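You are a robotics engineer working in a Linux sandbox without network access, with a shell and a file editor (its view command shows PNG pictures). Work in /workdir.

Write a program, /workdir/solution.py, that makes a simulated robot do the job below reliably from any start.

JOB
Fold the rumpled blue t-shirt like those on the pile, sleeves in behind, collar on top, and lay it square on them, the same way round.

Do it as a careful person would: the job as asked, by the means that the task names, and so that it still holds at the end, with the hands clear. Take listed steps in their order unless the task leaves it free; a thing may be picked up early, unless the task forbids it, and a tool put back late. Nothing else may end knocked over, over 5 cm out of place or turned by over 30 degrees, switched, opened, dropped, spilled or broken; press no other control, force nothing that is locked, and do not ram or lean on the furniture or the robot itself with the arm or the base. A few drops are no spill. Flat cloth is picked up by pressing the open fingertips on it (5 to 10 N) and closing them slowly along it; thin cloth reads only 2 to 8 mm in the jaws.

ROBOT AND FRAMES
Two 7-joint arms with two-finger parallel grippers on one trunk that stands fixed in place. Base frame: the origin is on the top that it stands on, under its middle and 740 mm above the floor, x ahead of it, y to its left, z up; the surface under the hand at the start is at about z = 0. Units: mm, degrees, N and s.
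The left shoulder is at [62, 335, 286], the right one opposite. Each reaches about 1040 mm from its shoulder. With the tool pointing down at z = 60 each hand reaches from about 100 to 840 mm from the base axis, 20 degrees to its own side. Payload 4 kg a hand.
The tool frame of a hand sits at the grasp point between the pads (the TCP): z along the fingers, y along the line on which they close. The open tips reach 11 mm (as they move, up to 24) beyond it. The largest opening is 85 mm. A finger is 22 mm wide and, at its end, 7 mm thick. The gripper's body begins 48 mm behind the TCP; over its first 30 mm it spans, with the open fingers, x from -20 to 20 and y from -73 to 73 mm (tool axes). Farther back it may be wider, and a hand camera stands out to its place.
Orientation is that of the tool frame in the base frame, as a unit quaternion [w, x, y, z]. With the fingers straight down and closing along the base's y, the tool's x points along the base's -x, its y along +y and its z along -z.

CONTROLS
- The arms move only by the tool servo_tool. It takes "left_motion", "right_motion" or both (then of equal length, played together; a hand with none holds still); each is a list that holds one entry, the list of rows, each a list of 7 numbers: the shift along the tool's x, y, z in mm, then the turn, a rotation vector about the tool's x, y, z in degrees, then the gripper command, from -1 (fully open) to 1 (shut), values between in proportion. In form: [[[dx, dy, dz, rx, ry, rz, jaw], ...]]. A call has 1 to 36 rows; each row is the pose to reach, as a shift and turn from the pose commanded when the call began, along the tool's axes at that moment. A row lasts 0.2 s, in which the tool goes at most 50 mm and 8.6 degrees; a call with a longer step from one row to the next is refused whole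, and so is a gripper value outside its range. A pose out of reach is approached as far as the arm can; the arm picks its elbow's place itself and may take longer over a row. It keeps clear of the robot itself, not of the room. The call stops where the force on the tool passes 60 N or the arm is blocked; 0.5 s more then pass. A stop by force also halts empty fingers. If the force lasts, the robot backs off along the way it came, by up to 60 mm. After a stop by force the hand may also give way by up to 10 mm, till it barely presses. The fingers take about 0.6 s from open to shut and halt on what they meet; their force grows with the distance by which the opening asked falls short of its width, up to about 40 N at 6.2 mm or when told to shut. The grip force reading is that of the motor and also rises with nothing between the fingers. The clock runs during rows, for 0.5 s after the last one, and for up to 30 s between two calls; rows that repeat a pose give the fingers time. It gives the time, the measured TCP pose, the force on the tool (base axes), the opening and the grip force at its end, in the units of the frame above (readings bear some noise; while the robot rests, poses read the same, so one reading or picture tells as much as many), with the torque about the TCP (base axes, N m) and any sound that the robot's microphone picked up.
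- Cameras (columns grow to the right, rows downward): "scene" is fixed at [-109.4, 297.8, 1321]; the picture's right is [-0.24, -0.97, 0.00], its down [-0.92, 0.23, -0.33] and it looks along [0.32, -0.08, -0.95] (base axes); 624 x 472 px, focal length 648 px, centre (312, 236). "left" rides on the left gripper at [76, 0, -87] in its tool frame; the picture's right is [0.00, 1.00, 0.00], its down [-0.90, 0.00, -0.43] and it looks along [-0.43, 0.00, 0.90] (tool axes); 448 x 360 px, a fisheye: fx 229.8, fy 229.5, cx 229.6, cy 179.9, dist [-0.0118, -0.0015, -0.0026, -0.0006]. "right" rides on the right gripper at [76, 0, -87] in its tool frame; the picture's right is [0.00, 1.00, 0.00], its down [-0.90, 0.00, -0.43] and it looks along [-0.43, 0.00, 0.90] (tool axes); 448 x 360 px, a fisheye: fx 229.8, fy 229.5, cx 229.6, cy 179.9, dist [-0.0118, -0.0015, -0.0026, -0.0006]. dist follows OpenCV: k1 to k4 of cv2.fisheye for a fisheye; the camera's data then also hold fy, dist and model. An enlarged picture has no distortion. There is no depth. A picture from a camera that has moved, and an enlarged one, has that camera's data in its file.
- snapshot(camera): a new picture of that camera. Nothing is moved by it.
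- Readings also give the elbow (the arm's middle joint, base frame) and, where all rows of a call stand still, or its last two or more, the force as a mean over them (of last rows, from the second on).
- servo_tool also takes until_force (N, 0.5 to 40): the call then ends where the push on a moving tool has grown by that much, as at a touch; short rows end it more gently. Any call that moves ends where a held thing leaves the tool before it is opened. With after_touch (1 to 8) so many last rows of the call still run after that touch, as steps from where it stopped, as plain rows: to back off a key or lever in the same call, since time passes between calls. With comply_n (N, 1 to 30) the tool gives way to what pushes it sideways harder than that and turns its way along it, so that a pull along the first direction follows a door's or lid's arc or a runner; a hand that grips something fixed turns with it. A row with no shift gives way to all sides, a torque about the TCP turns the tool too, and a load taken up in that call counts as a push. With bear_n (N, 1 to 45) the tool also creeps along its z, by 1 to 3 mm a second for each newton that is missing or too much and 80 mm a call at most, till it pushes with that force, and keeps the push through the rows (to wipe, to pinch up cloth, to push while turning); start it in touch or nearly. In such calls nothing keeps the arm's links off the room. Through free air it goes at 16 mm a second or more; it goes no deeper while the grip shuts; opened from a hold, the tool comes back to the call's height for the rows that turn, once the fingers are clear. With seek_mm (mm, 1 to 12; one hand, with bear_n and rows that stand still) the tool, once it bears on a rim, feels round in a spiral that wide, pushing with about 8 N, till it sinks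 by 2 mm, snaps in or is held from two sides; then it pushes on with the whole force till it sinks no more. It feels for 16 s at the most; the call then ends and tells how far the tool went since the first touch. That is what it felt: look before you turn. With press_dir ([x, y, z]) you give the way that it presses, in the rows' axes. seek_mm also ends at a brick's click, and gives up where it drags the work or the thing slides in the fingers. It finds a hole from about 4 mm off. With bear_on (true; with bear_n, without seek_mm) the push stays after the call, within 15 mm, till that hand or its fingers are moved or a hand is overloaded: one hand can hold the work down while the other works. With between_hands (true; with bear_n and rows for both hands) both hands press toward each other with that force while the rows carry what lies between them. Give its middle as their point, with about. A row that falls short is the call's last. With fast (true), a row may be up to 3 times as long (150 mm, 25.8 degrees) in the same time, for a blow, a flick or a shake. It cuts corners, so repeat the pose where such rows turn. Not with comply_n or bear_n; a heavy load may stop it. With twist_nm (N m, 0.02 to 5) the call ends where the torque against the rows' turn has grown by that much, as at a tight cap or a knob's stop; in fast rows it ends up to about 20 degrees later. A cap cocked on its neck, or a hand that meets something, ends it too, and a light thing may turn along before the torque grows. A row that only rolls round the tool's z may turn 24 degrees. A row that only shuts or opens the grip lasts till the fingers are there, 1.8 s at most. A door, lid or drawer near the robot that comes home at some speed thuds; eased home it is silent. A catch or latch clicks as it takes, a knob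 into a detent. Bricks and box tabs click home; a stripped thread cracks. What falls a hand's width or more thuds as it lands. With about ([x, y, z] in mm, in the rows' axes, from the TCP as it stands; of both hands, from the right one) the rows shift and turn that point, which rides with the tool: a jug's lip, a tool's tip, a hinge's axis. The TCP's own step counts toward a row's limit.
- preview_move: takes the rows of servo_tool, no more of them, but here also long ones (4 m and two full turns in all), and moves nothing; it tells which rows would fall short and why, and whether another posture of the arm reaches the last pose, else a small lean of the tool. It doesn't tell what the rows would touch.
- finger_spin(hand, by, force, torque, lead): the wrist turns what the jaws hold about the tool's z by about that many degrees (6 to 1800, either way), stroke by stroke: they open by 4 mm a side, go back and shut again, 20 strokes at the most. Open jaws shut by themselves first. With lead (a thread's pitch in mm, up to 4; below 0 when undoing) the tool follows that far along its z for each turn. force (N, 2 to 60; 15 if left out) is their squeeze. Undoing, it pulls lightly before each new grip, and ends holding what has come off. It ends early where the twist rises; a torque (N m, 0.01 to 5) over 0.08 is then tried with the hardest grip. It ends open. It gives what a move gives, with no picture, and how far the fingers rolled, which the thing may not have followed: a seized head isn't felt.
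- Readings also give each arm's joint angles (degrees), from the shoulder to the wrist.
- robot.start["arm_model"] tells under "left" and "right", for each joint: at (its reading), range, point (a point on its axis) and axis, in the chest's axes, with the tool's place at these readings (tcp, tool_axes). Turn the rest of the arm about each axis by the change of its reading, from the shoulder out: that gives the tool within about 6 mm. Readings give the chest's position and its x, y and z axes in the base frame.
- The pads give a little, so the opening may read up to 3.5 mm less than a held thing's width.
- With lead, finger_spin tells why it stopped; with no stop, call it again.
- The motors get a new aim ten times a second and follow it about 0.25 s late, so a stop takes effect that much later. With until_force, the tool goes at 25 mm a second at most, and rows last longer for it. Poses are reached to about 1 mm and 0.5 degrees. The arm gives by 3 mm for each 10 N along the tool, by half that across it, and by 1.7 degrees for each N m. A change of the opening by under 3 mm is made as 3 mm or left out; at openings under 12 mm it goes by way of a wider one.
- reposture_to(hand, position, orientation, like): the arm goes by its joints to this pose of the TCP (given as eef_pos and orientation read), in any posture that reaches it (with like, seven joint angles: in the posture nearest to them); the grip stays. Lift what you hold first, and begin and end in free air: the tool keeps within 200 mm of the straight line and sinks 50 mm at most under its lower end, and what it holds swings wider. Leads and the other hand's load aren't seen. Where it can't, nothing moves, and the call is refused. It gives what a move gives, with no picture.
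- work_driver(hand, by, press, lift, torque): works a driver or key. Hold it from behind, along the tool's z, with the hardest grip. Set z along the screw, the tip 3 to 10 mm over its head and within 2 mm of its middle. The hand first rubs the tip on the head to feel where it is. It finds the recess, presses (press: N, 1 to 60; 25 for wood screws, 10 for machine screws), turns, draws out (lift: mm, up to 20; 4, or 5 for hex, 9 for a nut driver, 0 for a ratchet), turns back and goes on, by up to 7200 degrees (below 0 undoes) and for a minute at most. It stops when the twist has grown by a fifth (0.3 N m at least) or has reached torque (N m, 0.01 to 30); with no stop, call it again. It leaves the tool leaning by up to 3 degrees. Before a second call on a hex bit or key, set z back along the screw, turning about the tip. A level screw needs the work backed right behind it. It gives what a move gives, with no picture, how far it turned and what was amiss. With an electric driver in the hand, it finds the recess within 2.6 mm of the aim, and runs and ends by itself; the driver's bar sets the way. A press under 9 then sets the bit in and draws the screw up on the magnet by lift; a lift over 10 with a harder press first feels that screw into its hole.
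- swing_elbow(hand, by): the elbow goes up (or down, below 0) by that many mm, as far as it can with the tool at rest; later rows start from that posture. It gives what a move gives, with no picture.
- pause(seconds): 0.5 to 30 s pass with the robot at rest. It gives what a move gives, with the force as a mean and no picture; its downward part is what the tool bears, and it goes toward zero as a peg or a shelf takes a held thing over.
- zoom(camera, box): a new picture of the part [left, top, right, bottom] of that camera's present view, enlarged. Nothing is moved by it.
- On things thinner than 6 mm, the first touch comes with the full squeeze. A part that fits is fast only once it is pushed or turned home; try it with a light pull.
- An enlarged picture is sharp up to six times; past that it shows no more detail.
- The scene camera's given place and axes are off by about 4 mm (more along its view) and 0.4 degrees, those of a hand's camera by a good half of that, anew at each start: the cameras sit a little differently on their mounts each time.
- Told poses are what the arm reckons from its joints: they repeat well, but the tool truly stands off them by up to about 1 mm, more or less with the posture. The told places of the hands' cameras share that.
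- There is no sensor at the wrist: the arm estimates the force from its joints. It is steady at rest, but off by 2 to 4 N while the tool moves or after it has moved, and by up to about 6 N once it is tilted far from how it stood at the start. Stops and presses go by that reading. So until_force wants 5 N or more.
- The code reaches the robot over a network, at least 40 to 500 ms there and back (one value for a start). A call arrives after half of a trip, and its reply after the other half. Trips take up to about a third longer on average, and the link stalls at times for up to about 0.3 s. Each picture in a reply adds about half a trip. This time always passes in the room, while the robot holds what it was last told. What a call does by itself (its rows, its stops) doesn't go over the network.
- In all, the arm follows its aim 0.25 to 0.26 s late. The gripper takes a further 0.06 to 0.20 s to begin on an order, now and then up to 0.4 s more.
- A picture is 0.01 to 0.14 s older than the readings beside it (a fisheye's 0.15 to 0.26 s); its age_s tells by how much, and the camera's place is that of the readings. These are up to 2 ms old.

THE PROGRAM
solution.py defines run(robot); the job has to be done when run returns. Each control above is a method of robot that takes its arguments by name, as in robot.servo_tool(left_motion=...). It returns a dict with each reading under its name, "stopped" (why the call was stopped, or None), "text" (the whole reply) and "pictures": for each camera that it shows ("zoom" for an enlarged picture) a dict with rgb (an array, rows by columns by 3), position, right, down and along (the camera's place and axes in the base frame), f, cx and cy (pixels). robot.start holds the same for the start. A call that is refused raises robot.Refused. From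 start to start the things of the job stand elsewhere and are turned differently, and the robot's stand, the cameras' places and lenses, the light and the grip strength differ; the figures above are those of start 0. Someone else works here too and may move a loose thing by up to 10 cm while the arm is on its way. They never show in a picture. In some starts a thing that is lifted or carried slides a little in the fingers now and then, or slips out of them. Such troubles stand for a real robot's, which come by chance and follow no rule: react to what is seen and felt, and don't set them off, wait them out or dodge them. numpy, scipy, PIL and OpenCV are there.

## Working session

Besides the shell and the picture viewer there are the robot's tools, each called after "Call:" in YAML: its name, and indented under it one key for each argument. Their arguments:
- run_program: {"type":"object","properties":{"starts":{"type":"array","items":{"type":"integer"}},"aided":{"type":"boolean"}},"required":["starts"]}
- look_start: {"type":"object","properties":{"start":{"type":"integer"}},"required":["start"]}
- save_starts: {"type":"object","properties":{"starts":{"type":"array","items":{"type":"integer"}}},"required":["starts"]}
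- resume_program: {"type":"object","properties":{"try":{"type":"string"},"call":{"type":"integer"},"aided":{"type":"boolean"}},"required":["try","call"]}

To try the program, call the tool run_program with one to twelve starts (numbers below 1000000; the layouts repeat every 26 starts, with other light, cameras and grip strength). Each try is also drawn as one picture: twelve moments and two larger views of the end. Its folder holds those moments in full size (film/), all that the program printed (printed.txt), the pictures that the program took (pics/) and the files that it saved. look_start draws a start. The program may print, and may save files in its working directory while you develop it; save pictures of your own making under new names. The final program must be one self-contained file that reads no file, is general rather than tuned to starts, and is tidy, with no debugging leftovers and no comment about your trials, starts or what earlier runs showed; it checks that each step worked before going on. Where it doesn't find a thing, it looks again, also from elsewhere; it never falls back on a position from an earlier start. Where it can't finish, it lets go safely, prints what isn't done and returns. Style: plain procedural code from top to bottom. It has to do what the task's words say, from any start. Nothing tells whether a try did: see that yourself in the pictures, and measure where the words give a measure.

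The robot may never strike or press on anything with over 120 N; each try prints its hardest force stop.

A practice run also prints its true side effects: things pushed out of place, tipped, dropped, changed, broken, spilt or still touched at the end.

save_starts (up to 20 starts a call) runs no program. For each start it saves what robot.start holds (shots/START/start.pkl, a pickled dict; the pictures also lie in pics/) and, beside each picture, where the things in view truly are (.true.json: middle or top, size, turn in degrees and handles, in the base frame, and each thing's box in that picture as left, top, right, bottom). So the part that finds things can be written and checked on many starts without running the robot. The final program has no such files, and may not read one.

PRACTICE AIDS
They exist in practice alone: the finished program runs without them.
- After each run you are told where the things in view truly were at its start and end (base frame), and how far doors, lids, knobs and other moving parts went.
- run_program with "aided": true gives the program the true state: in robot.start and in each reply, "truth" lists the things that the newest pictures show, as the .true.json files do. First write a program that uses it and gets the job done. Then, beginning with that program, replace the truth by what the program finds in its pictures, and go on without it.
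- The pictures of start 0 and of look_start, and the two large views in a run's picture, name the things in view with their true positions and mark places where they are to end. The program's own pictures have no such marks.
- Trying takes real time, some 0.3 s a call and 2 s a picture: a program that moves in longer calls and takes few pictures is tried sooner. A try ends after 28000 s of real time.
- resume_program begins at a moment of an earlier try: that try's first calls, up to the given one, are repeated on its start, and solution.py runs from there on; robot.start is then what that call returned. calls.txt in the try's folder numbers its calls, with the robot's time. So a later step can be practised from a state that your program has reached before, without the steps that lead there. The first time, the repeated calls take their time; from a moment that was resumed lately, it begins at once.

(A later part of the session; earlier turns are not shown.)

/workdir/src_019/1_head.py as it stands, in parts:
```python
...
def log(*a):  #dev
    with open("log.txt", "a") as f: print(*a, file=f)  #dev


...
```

View /workdir/view/b.png

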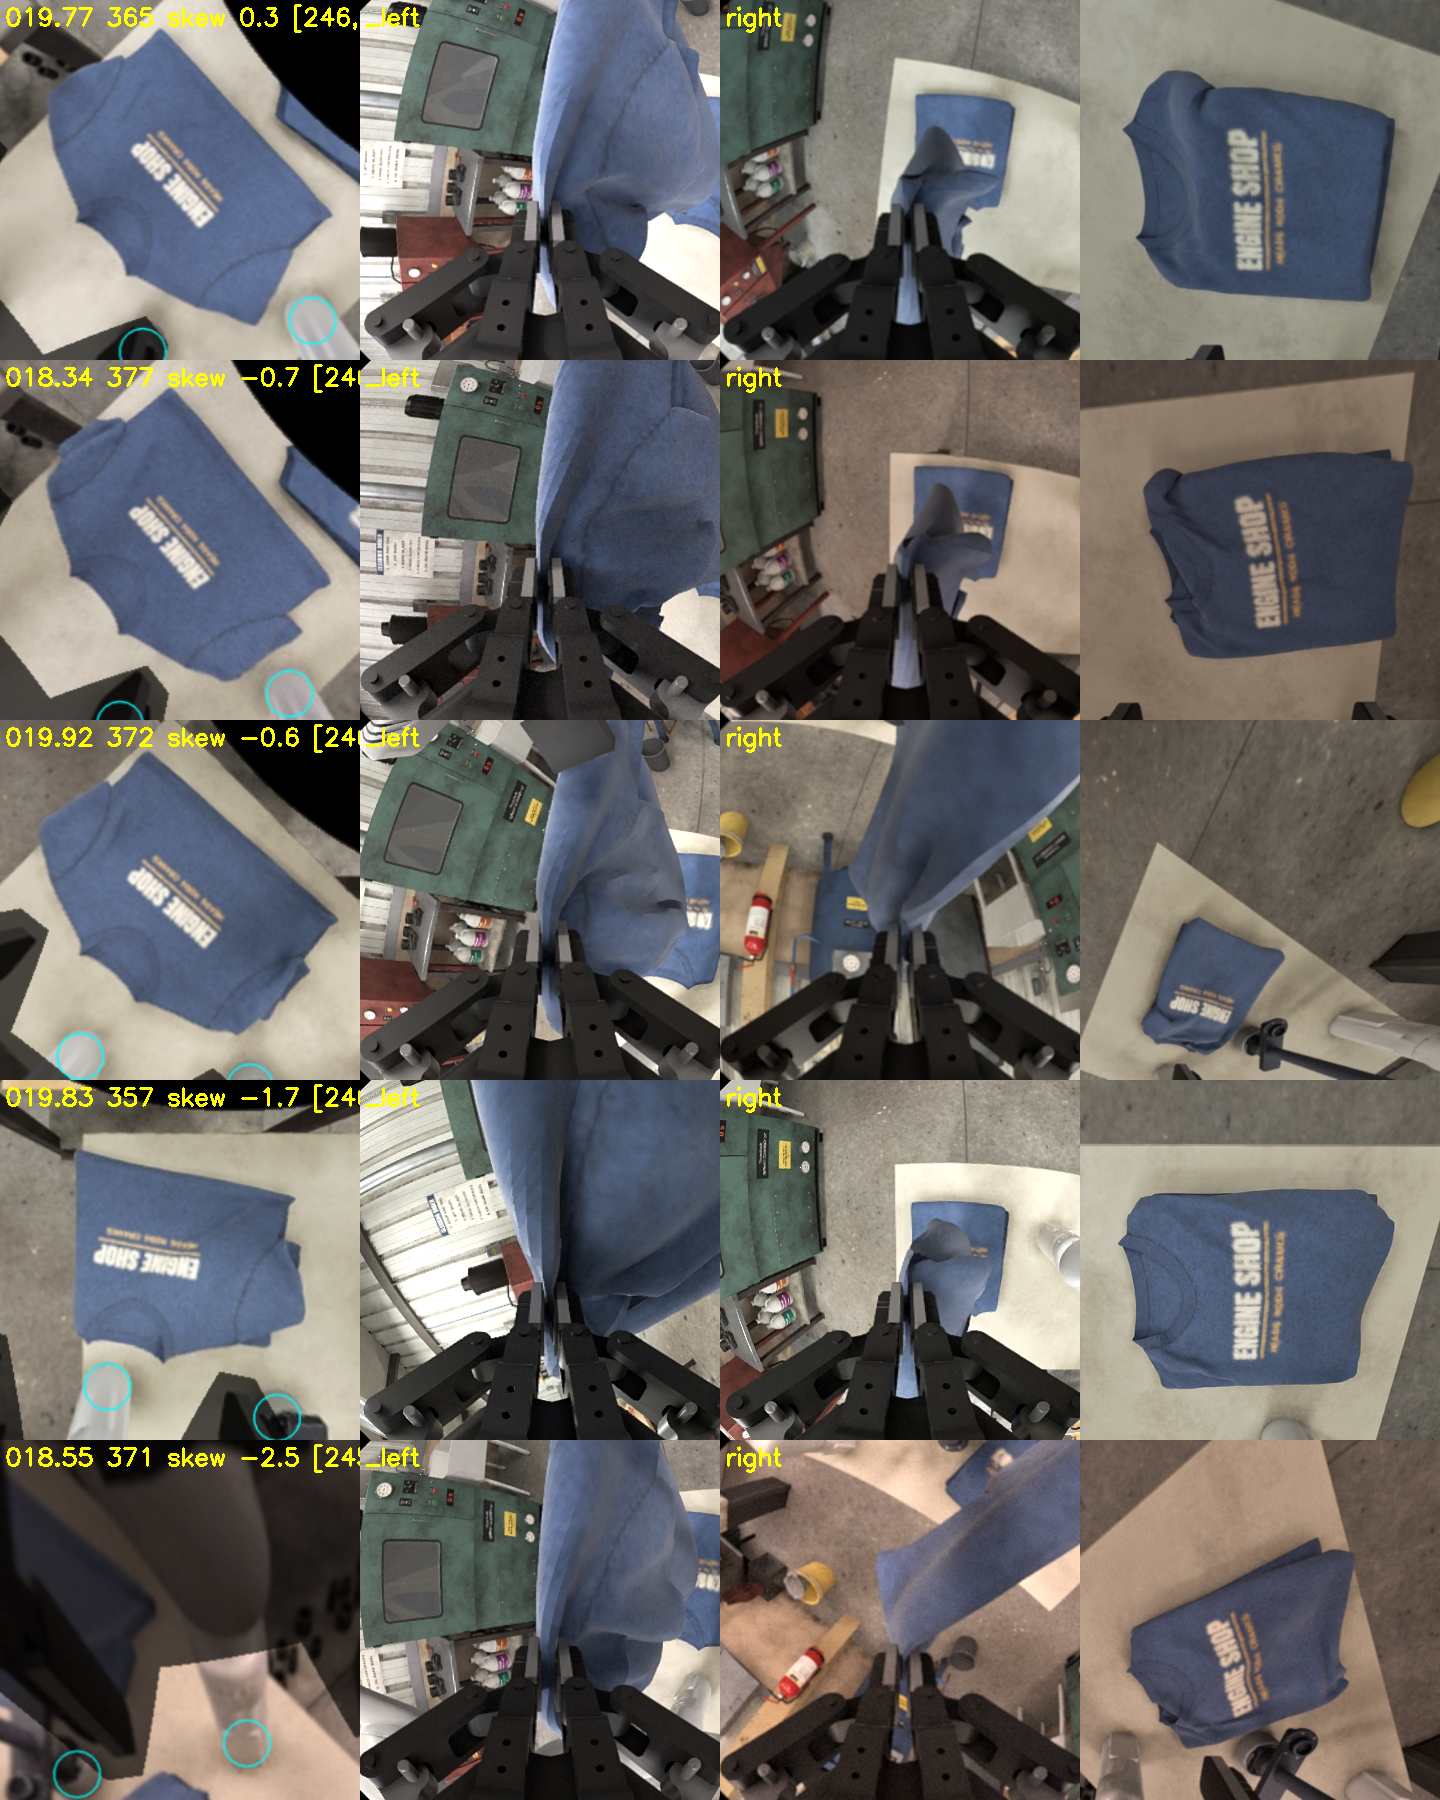

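View /workdir/view/a.png

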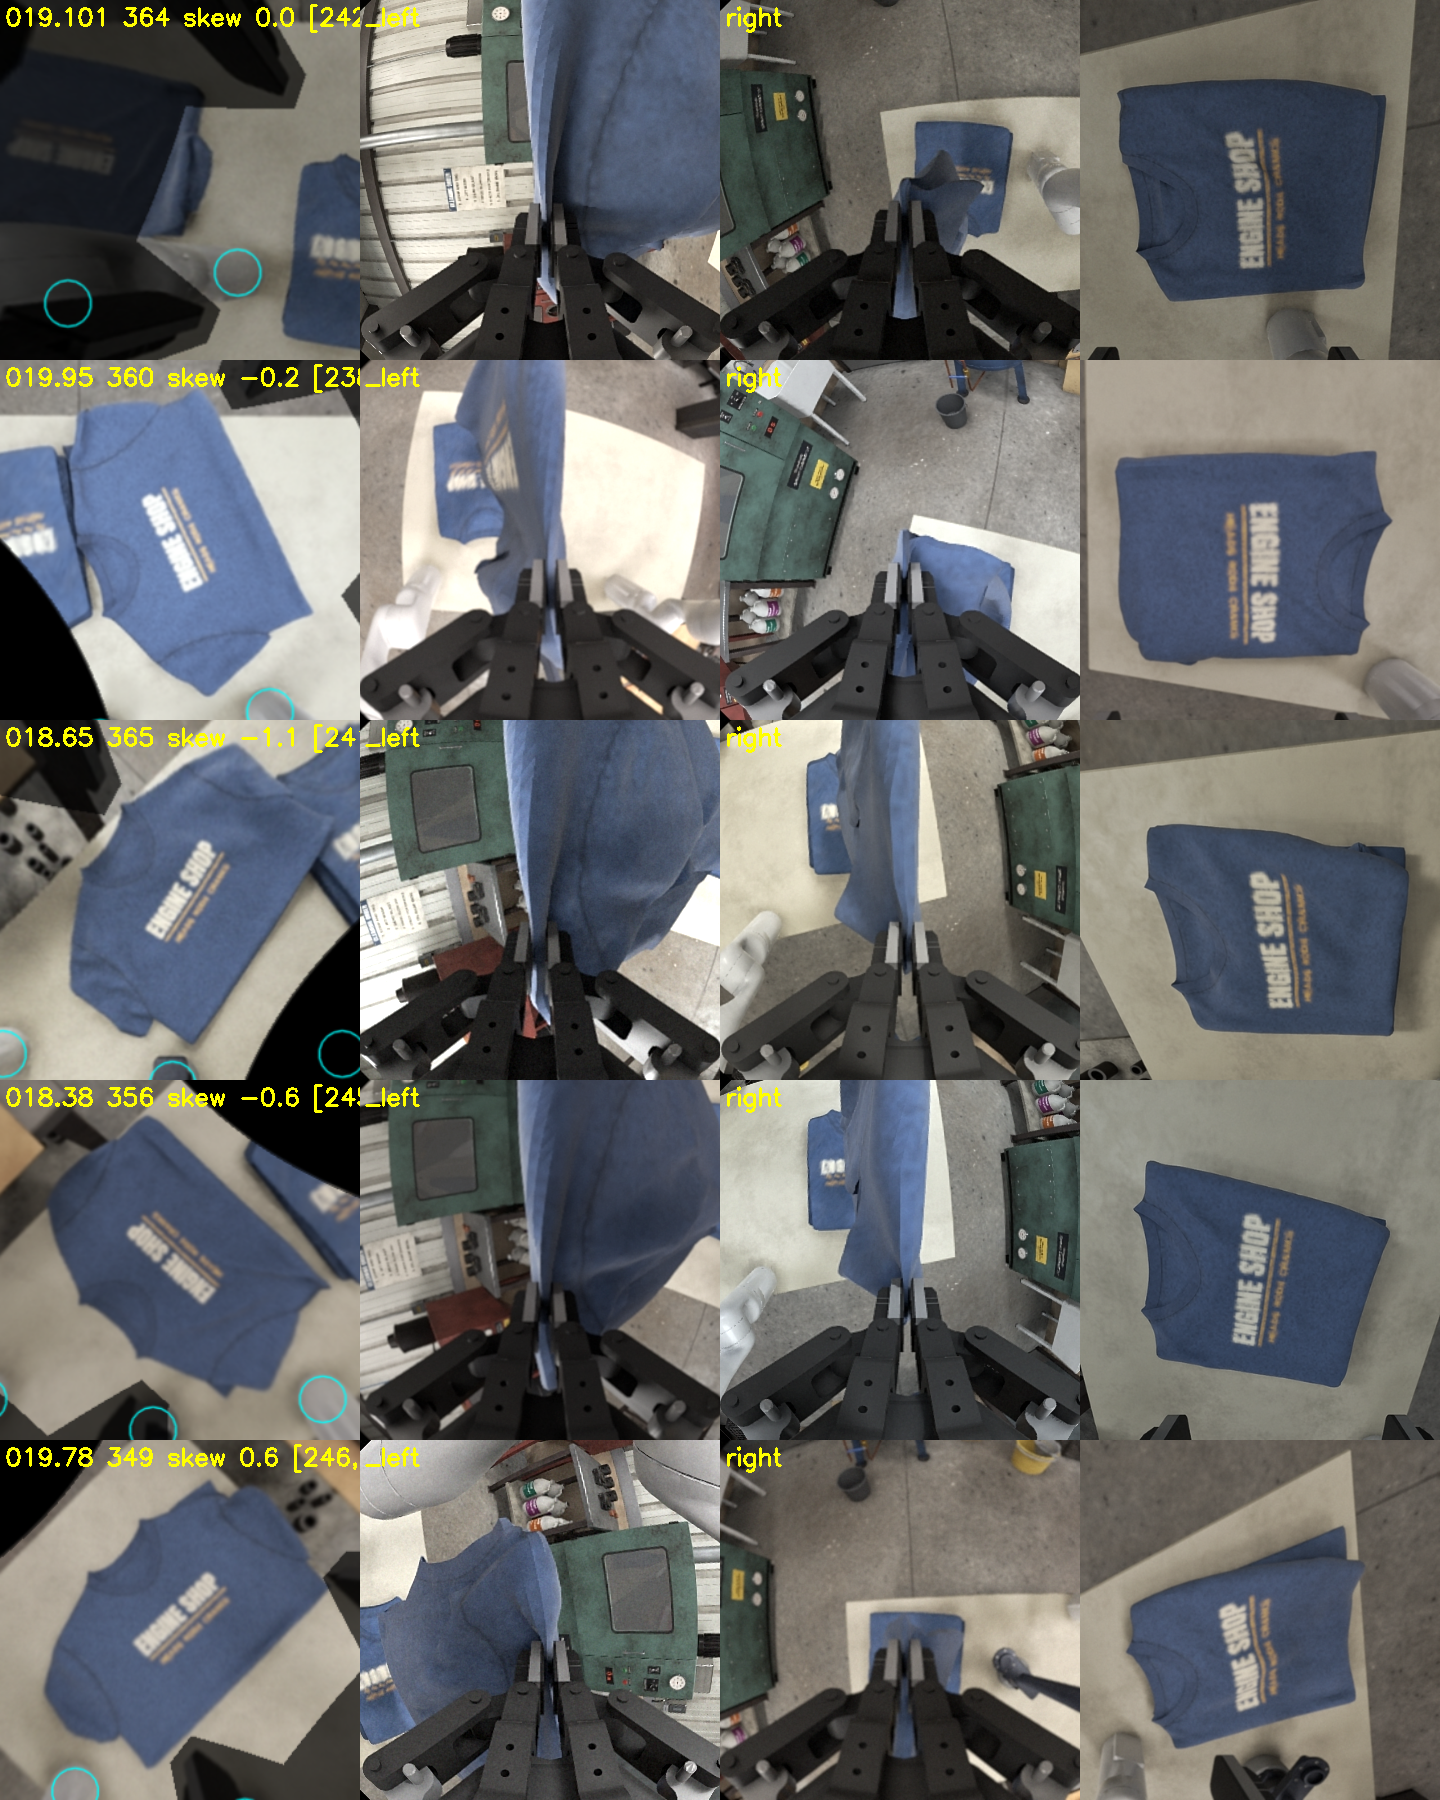

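```bash
cd /workdir; cat > /tmp/t2.py <<'EOF'
import re,glob
W={'016':350,'017':354,'018':354,'019':351}
for run in ('017','018','019'):
  for d in sorted(glob.glob(f'/workdir/runs/{run}_start*')):
    L=open(d+'/log.txt').read().split('\n'); st={}
    for j,l in enumerate(L):
        if l.startswith('lay flat'): st={'face':l.split()[3],'left':l.split()[-1],'run':l.split()[-3]}
        if l.startswith('print'): pr=l.split()[2:]
        if l.startswith('expected flat'): st['exp']=l.split('None')[-1].strip()
        if l.startswith('length fold'): st['print']=pr; st['cost']=l.split()[-1]; st['g']=l.split()[4]; st['j']=j
        if l.startswith('taut') and 'j' in st and 'taut' not in st: st['taut']=l.split()[1]; st['o']=re.findall(r' o([\d.]+)',[x for x in L[:j] if ' t ' in x][-1])
        if l.startswith('expected doubled'): st['ed']=re.findall(r"\('(.*?)'",l)[-1:] 
        if l.startswith('lengths') and 'j' in st:
            print(run,d.split('start')[1].rjust(3),st['face'].ljust(4),st['left'].rjust(4),st['run'],st['print'],st.get('exp','').ljust(18),st['g'],st.get('o'),st.get('ed'),'cost',st['cost'],'L',l.split()[1],'d',int(l.split()[1])-W[run],l.split()[3]); st={}
EOF
python3 /tmp/t2.py | sort -k3,3 -k4,4; grep -n "^WAIST_LINE" src_01[789]/1_head.py
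```

```text
017  26 down -1.0 480 ['140', '0.87'] ('[18,-19]', 0)    [[0,219],[0,-178]] ['4.4', '3.2'] ['[18,11]'] cost 144 L 363 d 9 -0.4
017  27 down -1.0 430 ['140', '0.81'] ('[15,-3]', 1)     [[0,223],[0,-171]] ['4.0', '3.6'] ['[30,20]'] cost 109 L 371 d 17 -1.1
017  29 down -1.0 480 ['140', '0.90'] ('[-8,-1]', 0)     [[0,186],[0,-209]] ['6.0', '3.5'] ['[20,-18]'] cost 201 L 372 d 18 1.3
017  31 down -1.0 430 ['140', '0.88'] ('[9,-24]', -1)    [[0,223],[0,-172]] ['3.9', '3.6'] ['[18,19]'] cost 303 L 361 d 7 -1.3
017  35 down -1.0 430 ['140', '0.86'] ('[5,-13]', 0)     [[0,218],[0,-173]] ['3.6', '3.6'] ['[32,17]'] cost 216 L 376 d 22 -0.5
017  35 down -1.0 430 ['140', '0.87'] ('[15,-11]', 0)    [[0,221],[0,-179]] ['4.4', '4.4'] ['[26,26]'] cost 219 L 369 d 15 -3.5
017  46 down -1.0 380 ['182', '0.79'] ('[19,-33]', -2)   [[0,223],[0,-187]] ['3.7', '4.4'] ['[28,23]'] cost 330 L 356 d 2 -4.5
017  47 down -1.0 480 ['140', '0.87'] ('[-1,24]', 2)     [[0,215],[0,-188]] ['4.0', '3.6'] ['[20,17]'] cost 139 L 371 d 17 -1.1
017  49 down -1.0 430 ['140', '0.90'] ('[4,-8]', 0)      [[0,216],[0,-182]] ['3.7', '4.1'] ['[17,16]'] cost 326 L 367 d 13 -1.2
017  49 down -1.0 430 ['182', '0.79'] ('[24,-2]', 1)     [[0,210],[0,-181]] ['4.1', '4.1'] ['[17,17]'] cost 320 L 362 d 8 -0.6
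017  80 down -1.0 560 ['140', '0.90'] ('[-15,22]', 0)    [[0,206],[0,-205]] ['3.2', '3.2'] ['[15,8]'] cost 32 L 370 d 16 -2.3
017  88 down -1.0 560 ['140', '0.91'] ('[-10,3]', 0)     [[0,213],[0,-193]] ['3.5', '4.1'] ['[11,11]'] cost 20 L 363 d 9 0.2
018  34 down -1.0 480 ['140', '0.85'] ('[-6,-11]', 3)    [[0,223],[0,-168]] ['4.1', '3.7'] ['[24,23]'] cost 76 L 377 d 23 -0.7
018  38 down -1.0 430 ['140', '0.91'] ('[21,20]', 3)     [[0,210],[0,-179]] ['3.6', '3.6'] ['[10,3]'] cost 184 L 356 d 2 -0.6
018  55 down -1.0 430 ['140', '0.90'] ('[-2,16]', 3)     [[0,210],[0,-186]] ['3.7', '3.7'] ['[21,22]'] cost 215 L 371 d 17 -2.5
018  57 down -1.0 430 ['182', '0.78'] ('[18,20]', 2)     [[0,207],[0,-180]] ['3.9', '3.6'] ['[26,15]'] cost 388 L 372 d 18 -1.6
018  58 down -1.0 380 ['140', '0.89'] ('[-6,5]', -1)     [[0,212],[0,-198]] ['3.5', '3.5'] ['[16,0]'] cost 564 L 348 d -6 0.8
018  75 down -1.0 430 ['182', '0.86'] ('[21,10]', 2)     [[0,215],[0,-176]] ['4.0', '4.0'] ['[18,9]'] cost 342 L 356 d 2 0.0
019  76 down -1.0 480 ['140', '0.91'] ('[-4,14]', 1)     [[0,223],[0,-197]] ['3.8', '3.5'] ['[18,8]'] cost 165 L 364 d 13 0.4
019  77 down -1.0 430 ['140', '0.91'] ('[9,15]', 2)      [[0,223],[0,-182]] ['3.9', '3.6'] ['[21,3]'] cost 128 L 365 d 14 0.3
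019  79 down -1.0 430 ['140', '0.80'] ('[11,-19]', 0)    [[0,223],[0,-173]] ['4.0', '3.6'] ['[49,53]'] cost 127 L 394 d 43 -5.7
019  83 down -1.0 380 ['182', '0.83'] ('[21,13]', 0)     [[0,204],[0,-182]] ['4.0', '3.6'] ['[15,1]'] cost 374 L 357 d 6 -1.7
019  84 down -1.0 380 ['182', '0.82'] ('[16,4]', 0)      [[0,210],[0,-197]] ['3.6', '4.0'] ['[29,7]'] cost 565 L 351 d 0 -2.3
019  92 down -1.0 430 ['140', '0.90'] ('[3,27]', 4)      [[0,216],[0,-183]] ['3.6', '4.0'] ['[23,4]'] cost 168 L 372 d 21 -0.6
019  95 down -1.0 560 ['210', '0.89'] ('[32,3]', 2)      [[0,196],[0,-217]] ['4.0', '4.0'] ['[8,-8]'] cost 35 L 360 d 9 -0.2
019  98 down -1.0 380 ['140', '0.86'] ('[13,30]', 4)     [[0,212],[0,-196]] ['3.6', '3.1'] ['[20,-3]'] cost 354 L 348 d -3 -0.2
019 101 down -1.0 380 ['182', '0.81'] ('[22,-11]', -1)   [[0,209],[0,-177]] ['4.0', '3.6'] ['[24,17]'] cost 337 L 364 d 13 0.0
018  33 up    1.0 430 ['140', '0.89'] ('[11,-15]', -1)   [[0,188],[0,-202]] ['4.0', '3.6'] ['[8,-6]'] cost 26 L 358 d 4 0.2
018  55 up    1.0 380 ['140', '0.91'] ('[19,25]', 2)     [[0,215],[0,-199]] ['3.7', '4.0'] ['[14,11]'] cost 208 L 366 d 12 1.0
018  57 up    1.0 380 ['140', '0.91'] ('[20,-14]', -1)   [[0,198],[0,-206]] ['3.6', '3.6'] ['[12,-16]'] cost 0 L 365 d 11 2.4
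018  61 up    1.0 380 ['140', '0.90'] ('[12,21]', 3)     [[0,213],[0,-177]] ['3.1', '3.6'] ['[9,9]'] cost 111 L 349 d -5 -2.3
018  65 up    1.0 430 ['140', '0.87'] ('[2,11]', 1)      [[0,178],[0,-220]] ['4.0', '4.0'] ['[13,-26]'] cost 57 L 365 d 11 -1.1
019  78 up    1.0 430 ['140', '0.91'] expected flat [630,-34]@-41.0 ('[-25,-2]', 10) ('[9,3]', -1) [[0,191],[0,-212]] ['4.1', '4.3'] ['[15,-14]'] cost 14 L 349 d -2 0.6
019  81 up    1.0 380 ['140', '0.91'] ('[20,9]', 1)      [[0,191],[0,-223]] ['4.0', '4.0'] ['[4,-9]'] cost 304 L 352 d 1 1.4
src_017/1_head.py:52:WAIST_LINE, NEAR_LINE, FAR_LINE = 354, 149, 162
src_018/1_head.py:56:WAIST_LINE, NEAR_LINE, FAR_LINE = 354, 149, 162
src_019/1_head.py:56:WAIST_LINE, NEAR_LINE, FAR_LINE = 351, 149, 162
```

```bash
cd /workdir && wc -l src/*.py && cat src/1_head.py src/2_move.py
```

```text
  135 src/1_head.py
  393 src/2_move.py
  329 src/3_see.py
  167 src/4_plan.py
  634 src/5_job.py
    8 src/6_dev.py
 1666 total
"""Fold a rumpled t-shirt like those on the pile and lay it square on them.

The shirt is shaken out by taking its lowest point from hand to hand, and laid
down so that its shoulders show. Hung from the shoulders, it is laid down
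doubled to the length of the pile. Hung from one side fold, it is laid on the
pile so that both sides and sleeves end behind. A look after each step decides
the next one.

Places on the table are complex numbers x + iy, in mm. A frame is a pair
(origin, unit direction). A shirt's frame has its origin between the two neck
points, and its direction points out of the collar.
"""
from contextlib import suppress
from itertools import product

import cv2
import numpy as np
from scipy import ndimage, stats
from scipy.spatial.transform import Rotation
import time, traceback  #dev

HANDS = ("left", "right")
OTHER = {"left": "right", "right": "left"}
OUTWARD = {"left": 1, "right": -1}

# Robot: links, fingertips past the TCP, and the camera mast that leans back between the arms.
SHOULDER_Z, UPPER_ARM, FOREARM, HAND, TIPS = 286, 421, 314, 334, 24
POST, POST_GAP = -50 + 0j, 92
MAST = np.r_[np.linspace([25, 0, 0], [-265, 0, 1100], 23), np.linspace([45, 0, 110], [-110, 0, 110], 4),
             np.linspace([-52, 0, 852], [-160, 0, 852], 3), [[-85, 0, 785]]]
LOOK_Z = 400
OPEN, NARROW, SHUT = 85, 50, 0

# The neighbouring bench: its height over the table, and the distance that hands keep from it.
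BENCH_Z, BENCH_GAP = 160, 65

# Garment: its pattern, and its size when folded.
SHIRT_LENGTH, SHIRT_HALF, SLEEVE_HALF = 660, 245, 349
NECK_HALF, NECK_DIP, SEAM_HALF, SEAM_DOWN, SLEEVE_DOWN = 73, 25, 204, 62, 189
SLEEVE_SHAPE = np.array([-80 + 225j, -189 + 349j, -298 + 254j, -278 + 231j])
HEM_SHAPE = np.array([-470 + 245j, -660 + 245j, -660 + 55j])
FOLD_LENGTH, FOLD_HALF, PILE_Z = 364, 142, 39
HEAP_AREA = 75000

# What the jaws read at least when they hold a fold of the doubled shirt.
DOUBLE_FOLD = 4.6

# The bands of the print: from and to below the neck, half width, and how much redder and bluer than the cloth.
PRINT_BANDS = (157, 195, 102, 1, 0.6), (202, 208, 101, 0.8, 0), (217, 229, 89, 0.8, 0)
PRINT_DOWN = 185

# Laying: how far the hands travel, and how far from the middle they take the cloth.
SPREAD_RUN, FLAT_RUN, WIDE_GRIP = 430, 480, 222

# Where folds are aimed, from the neck and from the middle; they roll a little as they are laid.
WAIST_LINE, NEAR_LINE, FAR_LINE = 351, 149, 162

# How far the lower end of the doubled shirt hangs toward its waist.
FLARE = 10

# No new shaking is begun after this many seconds.
TIME_LIMIT = 1200

# The plan view into which pictures are drawn.
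CELL, CORNER, CELLS = 2.5, -650 - 950j, 640
PLAN = CORNER + CELL * (np.arange(CELLS)[:, None] + 1j * np.arange(CELLS))

rig = {}
world = {}
V = {}  #dev


class Missed(Exception):
    """A pinch has caught no cloth, and the hands have left the shirt as it lay."""


def log(*a):  #dev
    with open("log.txt", "a") as f: print(*a, file=f)  #dev


def ri(a):  #dev
    a = np.asarray(a)  #dev
    if np.iscomplexobj(a): a = np.stack([a.real, a.imag], -1)  #dev
    return str(np.round(a).astype(int).tolist()).replace(" ", "")  #dev


def fr(f):  #dev
    return f"{ri(f[0])}@{bearing(f[1]):.1f}"  #dev


def turn(degrees):
    return np.exp(1j * np.radians(degrees))


def bearing(vector):
    return np.degrees(np.angle(vector))


def near(angle, middle, period=360):
    """The equivalent of an angle that lies nearest to middle."""
    return middle + (angle - middle + period / 2) % period - period / 2


def over(value, limit=0):
    return np.maximum(value - limit, 0)


def place(frame, points):
    return frame[0] + frame[1] * points


def local(frame, points):
    return (points - frame[0]) / frame[1]


def along_line(corners, count=None):
    """Points on a line through corners, CELL apart."""
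    run = np.cumsum(abs(np.diff(corners, prepend=corners[0])))
    return np.interp(np.arange(0, run[-1], CELL), run, corners)[:count]


def mesh(along, across):
    return (np.asarray(along)[:, None] + 1j * np.asarray(across)).ravel()


def unit(vector):
    return vector / (abs(vector) + 1e-9)


def inside(box, points):
    """Depth of points in a rectangle, given as (centre frame, half length, half width)."""
    points = local(box[0], points)
    return np.minimum(box[1] - abs(points.real), box[2] - abs(points.imag))


# ------------------------------------------------------------------ moving
# A hand's state is [x, y, z of the shut fingertips, yaw, gap, lean x, lean y].

def aim(point=None, z=np.nan, yaw=np.nan, gap=np.nan, lean=None):
    """A goal for a hand; what is left out stays as it is."""
    point, lean = (complex(np.nan, np.nan) if v is None else v for v in (point, lean))
    return np.array([point.real, point.imag, z, yaw, gap, lean.real, lean.imag])


def leg(goals, step=45, rows=1, paired=False):
    """One stretch of a move: mm a row, least rows, and whether cloth joins the hands."""
    return goals, step, rows, paired


def both(**goal):
    return {hand: aim(**goal) for hand in HANDS}


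def spots(states=None):
    return {hand: complex(*state[:2]) for hand, state in (states or rig["state"]).items()}


def spot(hand):
    return spots()[hand]


def swing(points, goals):
    """How far the line between the hands turns when they go from points to goals."""
    return near(bearing(goals["left"] - goals["right"]), 90) - near(bearing(points["left"] - points["right"]), 90)


def heading(hand, point):
    """Bearing from the arm's base, with the seam of the angle toward the post."""
    return near(bearing(point - rig["base"][hand]), 80 * OUTWARD[hand])


def least_tilt(radius, z):
    """The smallest outward tilt of the tool with which the arm gets there in comfort."""
    tilt = np.radians(np.arange(-35, 95, 0.5))
    out = radius[:, None] - HAND * np.sin(tilt)
    up = z[:, None] + HAND * np.cos(tilt) - SHOULDER_Z
    span = np.hypot(out, up)
    elbow = np.arccos(np.clip((span ** 2 - UPPER_ARM ** 2 - FOREARM ** 2) / (2 * UPPER_ARM * FOREARM), -1, 1))
    shoulder = np.arctan2(out, up) - np.arctan2(FOREARM * np.sin(elbow), UPPER_ARM + FOREARM * np.cos(elbow))
    wrist = np.degrees(np.pi - tilt - shoulder - elbow)
    cost = over(span, 715) + over(270, span) + 5 * over(wrist, 104) + 1e-3 * abs(tilt)
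    return np.degrees(tilt[np.argmin(cost, axis=1)])


def poses(hand, states):
    """TCP positions and orientations for rows of states."""
    out = states[:, 0] + 1j * states[:, 1] - rig["base"][hand]
    lean = least_tilt(abs(out), states[:, 2]) * out / abs(out) + states[:, 5] + 1j * states[:, 6]
    level = np.zeros(len(states))
    rotation = (Rotation.from_rotvec(np.c_[lean.imag, -lean.real, level], degrees=True)
                * Rotation.from_rotvec(np.c_[level, level, states[:, 3]], degrees=True)
                * Rotation.from_rotvec([np.pi, 0, 0]))
    return states[:, :3] - rotation.apply([0, 0, TIPS]), rotation


def measured(hand):
    w, x, y, z = rig["reading"][hand + "_orientation"]
    return np.array(rig["reading"][hand + "_eef_pos"], float), Rotation.from_quat([x, y, z, w])


def resync(hand):
    """Take the hand's state from its reading."""
    position, rotation = rig["sent"][hand] = measured(hand)
    state = rig["state"][hand]
    state[:3] = position + rotation.apply([0, 0, TIPS])
    x, y, z = rotation.apply([0, 0, 1])
    lean = np.degrees(np.arccos(np.clip(-z, -1, 1))) * turn(bearing(complex(x, y)))
    upright = Rotation.from_rotvec([-lean.imag, lean.real, 0], degrees=True) * rotation
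    state[3] = near(bearing(complex(*upright.apply([1, 0, 0])[:2])), state[3])
    out = spot(hand) - rig["base"][hand]
    lean -= least_tilt(np.array([abs(out)]), state[2:3])[0] * out / abs(out)
    state[5:] = lean.real, lean.imag


def keep(reply):
    rig["reading"] = {**rig["reading"], **reply}
    cap("all")  #dev
    r = rig["reading"]; rig["n"] = rig.get("n", 0) + 1  #dev
    log(" ", rig["n"], "t", r["t"], "real %.0f" % (time.time() - rig["t0"]), r.get("stopped") or "", *[f"{h[0]}{ri(r[h + '_eef_pos'])} f{ri(r[h + '_contact_force'])} o{r[h + '_opening']} J{ri(r[h + '_joint angles'])}" for h in HANDS])  #dev
    return reply


def between(start, end, paired):
    """States on the way, about 10 mm apart: round each arm's base, or round the middle of a pair."""
    shares = np.linspace(0, 1, 6 + int(max(np.linalg.norm(end[hand][:3] - start[hand][:3]) for hand in start) / 10))
    states = {hand: start[hand] + shares[:, None] * (end[hand] - start[hand]) for hand in start}
    for hand in start:
        if paired:
            centre_a, centre_b = sum(spots(start).values()) / 2, sum(spots(end).values()) / 2
            middle = 90 * OUTWARD[hand]
        else:
            centre_a = centre_b = rig["base"][hand]
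            middle = 80 * OUTWARD[hand]
        a, b = spots(start)[hand] - centre_a, spots(end)[hand] - centre_b
        by = near(bearing(b), middle) - near(bearing(a), middle)
        point = centre_a + shares * (centre_b - centre_a) + a * (1 + shares * (abs(b / a) - 1)) * turn(shares * by)
        states[hand][:, 0], states[hand][:, 1] = point.real, point.imag
    return states


def squeeze(points, others, distance):
    """For rows of points: the cost of coming within a distance of other points."""
    gaps = np.linalg.norm(points[:, :, None] - others, axis=-1).min(axis=(1, 2))
    return over(distance, gaps) ** 2 / 15


def posture(hand, states):
    """Points along an arm for rows of states, and the cost of each for the joints and for what stands fixed."""
    positions, rotations = poses(hand, states)
    base, axis = rig["base"][hand], rotations.apply([0, 0, 1])
    wrist = positions - (HAND - TIPS) * axis
    out = wrist[:, 0] + 1j * wrist[:, 1] - base
    aside = out / unit(states[:, 0] + 1j * states[:, 1] - base)
    line = np.copysign(abs(out), aside.real) + 1j * (wrist[:, 2] - SHOULDER_Z)
    span = abs(line)
    upper = UPPER_ARM * unit(line) * np.exp(1j * np.arccos(np.clip((span ** 2 + UPPER_ARM ** 2 - FOREARM ** 2) / (2 * span * UPPER_ARM), -1, 1)))
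    elbow = base + upper.real * unit(out) * np.sign(aside.real)
    elbow = np.c_[elbow.real, elbow.imag, SHOULDER_Z + upper.imag]
    fore = (wrist - elbow) / np.linalg.norm(wrist - elbow, axis=1, keepdims=True)
    points = np.stack([*np.linspace([[base.real, base.imag, SHOULDER_Z]], elbow, 5)[2:], *np.linspace(elbow, wrist, 5)[1:],
                       *np.linspace(wrist, positions - 85 * axis, 4)[1:]], axis=1)
    bend = np.degrees(np.arccos(np.clip((fore * axis).sum(1), -1, 1)))
    roll = rotations.inv().apply(fore) @ [1, 1j, 0]
    cost = 3 * (over(span, 724) + over(265, span)) + 6 * over(bend, 107) + 6 * abs(roll) * over(abs(bearing(roll)), 155)
    cost += over(130, abs(out)) * abs(unit(aside).imag) + 3 * over(100, points[:, -1, 2])
    points = np.concatenate([points, (positions + rotations.apply([55, 0, -87]))[:, None]], axis=1)
    columns = np.concatenate([np.linspace([foot.real, foot.imag, 0], [foot.real, foot.imag, SHOULDER_Z + 110 * (arm != hand)], 7)
                              for arm, foot in rig["base"].items()])
    by_bench = np.minimum(inside(world["bench"], points @ [1, 1j, 0]), BENCH_Z - points[..., 2]).max(1)
    return points, cost + squeeze(points, MAST, 100) + squeeze(points, columns, 120) + over(by_bench, -65) ** 2 / 5


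def steer(states):
    """Lean and turn a pair of hands, step by step, so that the arms keep clear. Tells the worst cost on the way."""
    (left, left_cost), (right, right_cost) = (posture(hand, states[hand]) for hand in HANDS)
    if (left_cost + right_cost + squeeze(left, right[:, None], 130)).max() < 2 and all(abs(way[0, 5:]).max() < 3 for way in states.values()):
        return 0
    nudges = np.zeros((75, 7))
    nudges[:, [3, 5, 6]] = np.stack(np.meshgrid([0, -5, 5], [0, -2, 2, -4, 4], [0, -2, 2, -4, 4]), -1).reshape(-1, 3)
    arms, changes, worst = {"left": left[0], "right": right[0]}, {hand: np.zeros_like(states[hand]) for hand in HANDS}, 0
    for i in range(1, len(left)):
        for hand in HANDS:
            change = changes[hand][i - 1] + nudges
            options = states[hand][i] + change
            points, cost = posture(hand, options)
            cost += squeeze(points, arms[OTHER[hand]], 130)
            best = np.argmin(cost + 0.3 * np.hypot(options[:, 5], options[:, 6]) + 0.5 * abs(change[:, 3]))
            changes[hand][i], arms[hand], worst = change[best], points[best], max(worst, cost[best])
    for hand in HANDS:
        states[hand][1:] += ndimage.gaussian_filter1d(changes[hand], 1.5, axis=0, mode="nearest")[1:]
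    return worst


def take_turns(states):
    """Let two free hands go together, or one after the other where that keeps the arms farther apart."""
    left, right = (posture(hand, states[hand])[0] for hand in HANDS)
    run = np.arange(len(left))
    early, late = np.r_[run, 0 * run + run[-1]], np.r_[0 * run, run]
    orders = (run, run), (early, late), (late, early)
    costs = [squeeze(left[i], right[j][:, None], 170).max() + 15 * (i is not run) for i, j in orders]
    if np.argmin(costs) or min(costs) > 100: log("   turns", ri(costs))  #dev
    return {hand: states[hand][order] for hand, order in zip(HANDS, orders[np.argmin(costs)])}


def rows_of(now, legs):
    """The state of each hand in every row of legs that begin at now, and the worst cost of steering."""
    fast = max(one[1] for one in legs) > 48
    paths, worst = {hand: [] for hand in now}, 0
    for goals, step, rows, paired in legs:
        end = {hand: np.where(np.isnan(goals.get(hand, aim())), now[hand], goals.get(hand, aim())) for hand in now}
        for hand in HANDS * paired:
            end[hand][3] += swing(spots(now), spots(end)) * np.isnan(goals[hand][3])
        states = between(now, end, paired)
        if paired:
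            worst = max(worst, steer(states))
        elif len(goals) > 1:
            states = take_turns(states)
        need = 0
        for hand, way in states.items():
            positions, rotations = poses(hand, way)
            shift = np.maximum(np.linalg.norm(np.diff(way[:, :3], axis=0), axis=1) / step,
                               np.linalg.norm(np.diff(positions, axis=0), axis=1) / (130 if fast else 46))
            twist = np.degrees((rotations[:-1].inv() * rotations[1:]).magnitude()) / (14 if fast else 7)
            need = np.maximum(np.maximum(need, (rows - 1e-6) / len(shift)), np.maximum(shift, twist))
        total = np.r_[0, np.cumsum(need)]
        at_rows = np.linspace(0, total[-1], int(np.ceil(total[-1])) + 1)[1:]
        for hand, way in states.items():
            paths[hand].extend(np.transpose([np.interp(at_rows, total, column) for column in way.T]))
        now = {hand: way[-1] for hand, way in states.items()}
    return {hand: np.array(path) for hand, path in paths.items()}, worst


def send(paths, options):
    """Play up to 36 states a hand. Tells why the call stopped, if it did."""
    motions, ends = {}, {}
    for hand, states in paths.items():
        positions, rotations = poses(hand, states)
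        position, rotation = rig["sent"][hand]
        rows = np.c_[rotation.inv().apply(positions - position),
                     (rotation.inv() * rotations).as_rotvec(degrees=True),
                     np.clip(1 - 2 * states[:, 4] / OPEN, -1, 1)]
        motions[hand + "_motion"] = [rows.tolist()]
        ends[hand] = positions[-1], rotations[-1]
    try:
        stopped = keep(rig["robot"].servo_tool(**motions, **options))["stopped"]
    except rig["robot"].Refused as refusal:
        log("REFUSED", refusal)  #dev
        keep(rig["robot"].pause(seconds=0.5))
        stopped = str(refusal)
    for hand, (position, rotation) in ends.items():
        rig["state"][hand], rig["sent"][hand] = paths[hand][-1].copy(), (position, rotation)
        true_position, true_rotation = measured(hand)
        miss, twist = np.linalg.norm(true_position - position), (true_rotation.inv() * rotation).magnitude()
        if stopped or "bear_n" in options or miss > 4 or twist > 0.025:
            if "bear_n" not in options: log("   OFF", hand, ri(true_position - position), round(np.degrees((true_rotation.inv() * rotation).magnitude()), 1), [l[:200] for l in rig["reading"]["text"].split("\n") if "row" in l])  #dev
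            resync(hand)
        if stopped:
            opening = rig["reading"][hand + "_opening"]
            rig["state"][hand][4] = SHUT if opening < 18 else opening
    return stopped


def move(*legs, **options):
    """Play legs one after another, going on after a row that falls a little short.

    A stop raises RuntimeError, unless a touch was asked for.
    """
    paths, worst = rows_of({hand: rig["state"][hand] for hand in HANDS if any(hand in one[0] for one in legs)}, legs)
    if worst > 5: log("   steered %.0f" % worst, [ri(p[np.argmax(np.hypot(*p[:, 5:].T)), 5:]) for p in paths.values()])  #dev
    if max(one[1] for one in legs) > 48:
        options["fast"] = True
    while min(map(len, paths.values())):
        batch = {hand: path[:36] for hand, path in paths.items()}
        stopped = send(batch, options)
        if stopped and "until_force" in options:
            return
        if stopped:
            raise RuntimeError(stopped)
        misses = np.max([np.linalg.norm(path[:, :3] - rig["state"][hand][:3], axis=1) for hand, path in batch.items()], axis=0)
        last = len(misses) - 1
        if "out of reach" in rig["reading"]["text"]:
            last, options = np.argmin(misses), options or {"fast": True}
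        if misses[last] > 60 and "bear_n" not in options:
            raise RuntimeError("an arm has fallen short")
        paths = {hand: path[last + 1:] for hand, path in paths.items()}


def rest(hand, radius=340):
    """The goal at which an empty hand is out of the way."""
    return aim(rig["base"][hand] + radius * turn(30 * OUTWARD[hand]), LOOK_Z, 30 * OUTWARD[hand], OPEN, 0j)


def make_way(holder, goal):
    """A leg that swings the holding hand outward, as far as the other hand needs to pass it and the cloth under it on the way to a goal."""
    free, base = OTHER[holder], rig["base"][holder]
    passing = posture(free, between({free: rig["state"][free]}, {free: goal}, False)[free])[0].reshape(-1, 3)
    angles = OUTWARD[holder] * np.arange(0, 61, 10)
    points = base + (spot(holder) - base) * turn(angles)
    states = np.tile(rig["state"][holder], (len(angles), 1))
    states[:, 0], states[:, 1], states[:, 3] = points.real, points.imag, states[:, 3] + angles
    arm, cost = posture(holder, states)
    cloth = np.linspace(states[:, :3], states[:, :3] * [1, 1, 0], 8, axis=1)
    cost += squeeze(np.concatenate([arm, cloth], axis=1), passing, 170) + 5 * overhang(points, -60) + 2 * abs(angles)
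    if np.argmin(cost) or cost.min() > 60: log("   make way", ri(cost))  #dev
    return leg({holder: states[np.argmin(cost)]}, 60)


def unwind(allowed):
    """Bring each arm whose elbow has swivelled more than allowed to rest by its joints, so that it has room to turn again."""
    for attempt, hand in product(range(3), HANDS):
        if abs(rig["reading"][hand + "_joint angles"][2]) < max(allowed, 30 * attempt):
            continue
        if rig["state"][hand][2] < 300:
            with suppress(RuntimeError):
                move(leg({hand: aim(z=LOOK_Z)}, 60))
        state = rest(hand, 400 + 50 * attempt)
        if holds(hand):
            state[2], state[4] = 600, SHUT
        positions, rotations = poses(hand, state[None])
        x, y, z, w = rotations[0].as_quat().tolist()
        try:
            keep(rig["robot"].reposture_to(hand=hand, position=positions[0].tolist(), orientation=[w, x, y, z],
                                           like=[-OUTWARD[hand] * float(state[3]), 15, 0, 72, 0, 95, 0]))
        except rig["robot"].Refused as refusal:
            log("REFUSED", refusal)  #dev
            continue
        rig["state"][hand] = state
        resync(hand)


def holds(hand):
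    return rig["state"][hand][4] == SHUT and rig["reading"][hand + "_opening"] > 0.5


def check_hold(*hands):
    for hand in hands:
        if not holds(hand):
            raise RuntimeError("the %s hand has lost the shirt" % hand)


def wrist_turn(hand, point, closing, spin):
    """The yaw, from the arm's heading, at which a hand closes along a line and has room for a spin."""
    return near(bearing(1j * closing) - heading(hand, point), -np.clip(spin / 2, -75, 75), 180)


def spin_to(points, goals):
    """How far each wrist turns when a pair of hands goes from points to goals."""
    return {hand: swing(points, goals) - bearing(goals[hand] - base) + bearing(points[hand] - base) for hand, base in rig["base"].items()}


def gather(points, approach, press=7, shifts=None):
    """After the legs of an approach, press the open fingertips on the cloth at points and shut them. By the pile, a hand feels its way down."""
    by_pile = [hand for hand, point in points.items() if in_pile(point) > -45]
    move(*approach, *[leg({hand: aim(z=max(z, (PILE_Z + 25) * (hand in by_pile))) for hand in points}, step)
                      for z, step in ((70, 70), (16, 30), (3, 10))])
    for hand in by_pile:
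        move(leg({hand: aim(z=3)}, 5), until_force=6)
    shifts = shifts or dict.fromkeys(points, 0)
    try:
        move(leg({hand: aim() for hand in points}, rows=2),
             leg({hand: aim(spot(hand) + 0.6 * shifts[hand], gap=20) for hand in points}, rows=3),
             leg({hand: aim(spot(hand) + shifts[hand], gap=SHUT) for hand in points}), bear_n=press)
    except RuntimeError:
        move(leg({hand: aim(gap=SHUT) for hand in points}))


def pinch(points, closings, goals=None, gap=NARROW, **options):
    """Pinch the cloth at points, with the fingers shutting along closings.

    A pair of hands is turned so that it can go on to goals. Near the bench a hand leans away from it.
    """
    above = {}
    for hand, point in points.items():
        yaw = heading(hand, point) + wrist_turn(hand, point, closings[hand], spin_to(points, goals)[hand] if goals else 0)
        lean = np.clip(0.45 * (inside(world["bench"], point) + 135), 0, 24) * (world["bench"][0][1] / turn(yaw)).real * turn(yaw)
        above[hand] = aim(point, 240, yaw, gap, lean)
    world["missed"] += points.values()
    gather(points, [leg(above, 100)], **options)
    if not all(holds(hand) for hand in points):
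        log("MISSED", [rig["reading"][hand + "_opening"] for hand in points])  #dev
        let_go(list(points))
        raise Missed
    world["missed"] = []


def pair_leg(points, z, step=45):
    """A leg for two hands that cloth joins; they stay above the pile."""
    lowest = {hand: (PILE_Z + 10) * (in_pile(points[hand]) > -25) for hand in HANDS}
    return leg({hand: aim(points[hand], max(z, lowest[hand])) for hand in HANDS}, step, paired=True)


def spanned(points, span):
    """Two points, moved along their line till they are span apart."""
    middle = sum(points.values()) / 2
    return {hand: middle + unit(point - middle) * span / 2 for hand, point in points.items()}


def gates(points):
    """The places that a pair of hands passes on its way to points, if those are beside the robot or behind it."""
    middle, span = sum(points.values()) / 2, abs(points["left"] - points["right"])
    if abs(middle.imag) > 420:
        passes = [(440 - 380j, 45)] * int(middle.real < 330)
    else:
        passes = [(190 - 110j, 20), (-170 - 170j, -5)] * int(middle.real < 0)
    lines = [centre + span / 2 * turn(way) * np.array([1, -1]) for centre, way in passes]
    return [dict(zip(HANDS, line if middle.imag < 0 else line.conj()[::-1])) for line in lines]


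def come_back():
    """Take the hands back through the gates that they have passed."""
    passed = [gate for gate in rig["gates"][::-1] if sum(gate.values()).real > sum(spots().values()).real - 200]
    if passed:
        z = max(rig["state"]["left"][2], 400)
        move(pair_leg(spots(), z - 100, 60), *[pair_leg(gate, z, 60) for gate in passed])
    rig["gates"] = []


def let_go(hands, gap=36):
    """Open the hands and draw them out of the cloth."""
    move(leg({hand: aim(gap=gap) for hand in hands}, rows=2))
    draw_out(hands)


def draw_out(hands):
    tips = {hand: rig["state"][hand][:3] - rig["sent"][hand][1].apply([0, 0, 55]) for hand in hands}
    move(leg({hand: aim(complex(*tip[:2]), tip[2]) for hand, tip in tips.items()}, 25),
         leg({hand: aim(z=max(tip[2], 200)) for hand, tip in tips.items()}, 50, paired=len(hands) > 1))
```

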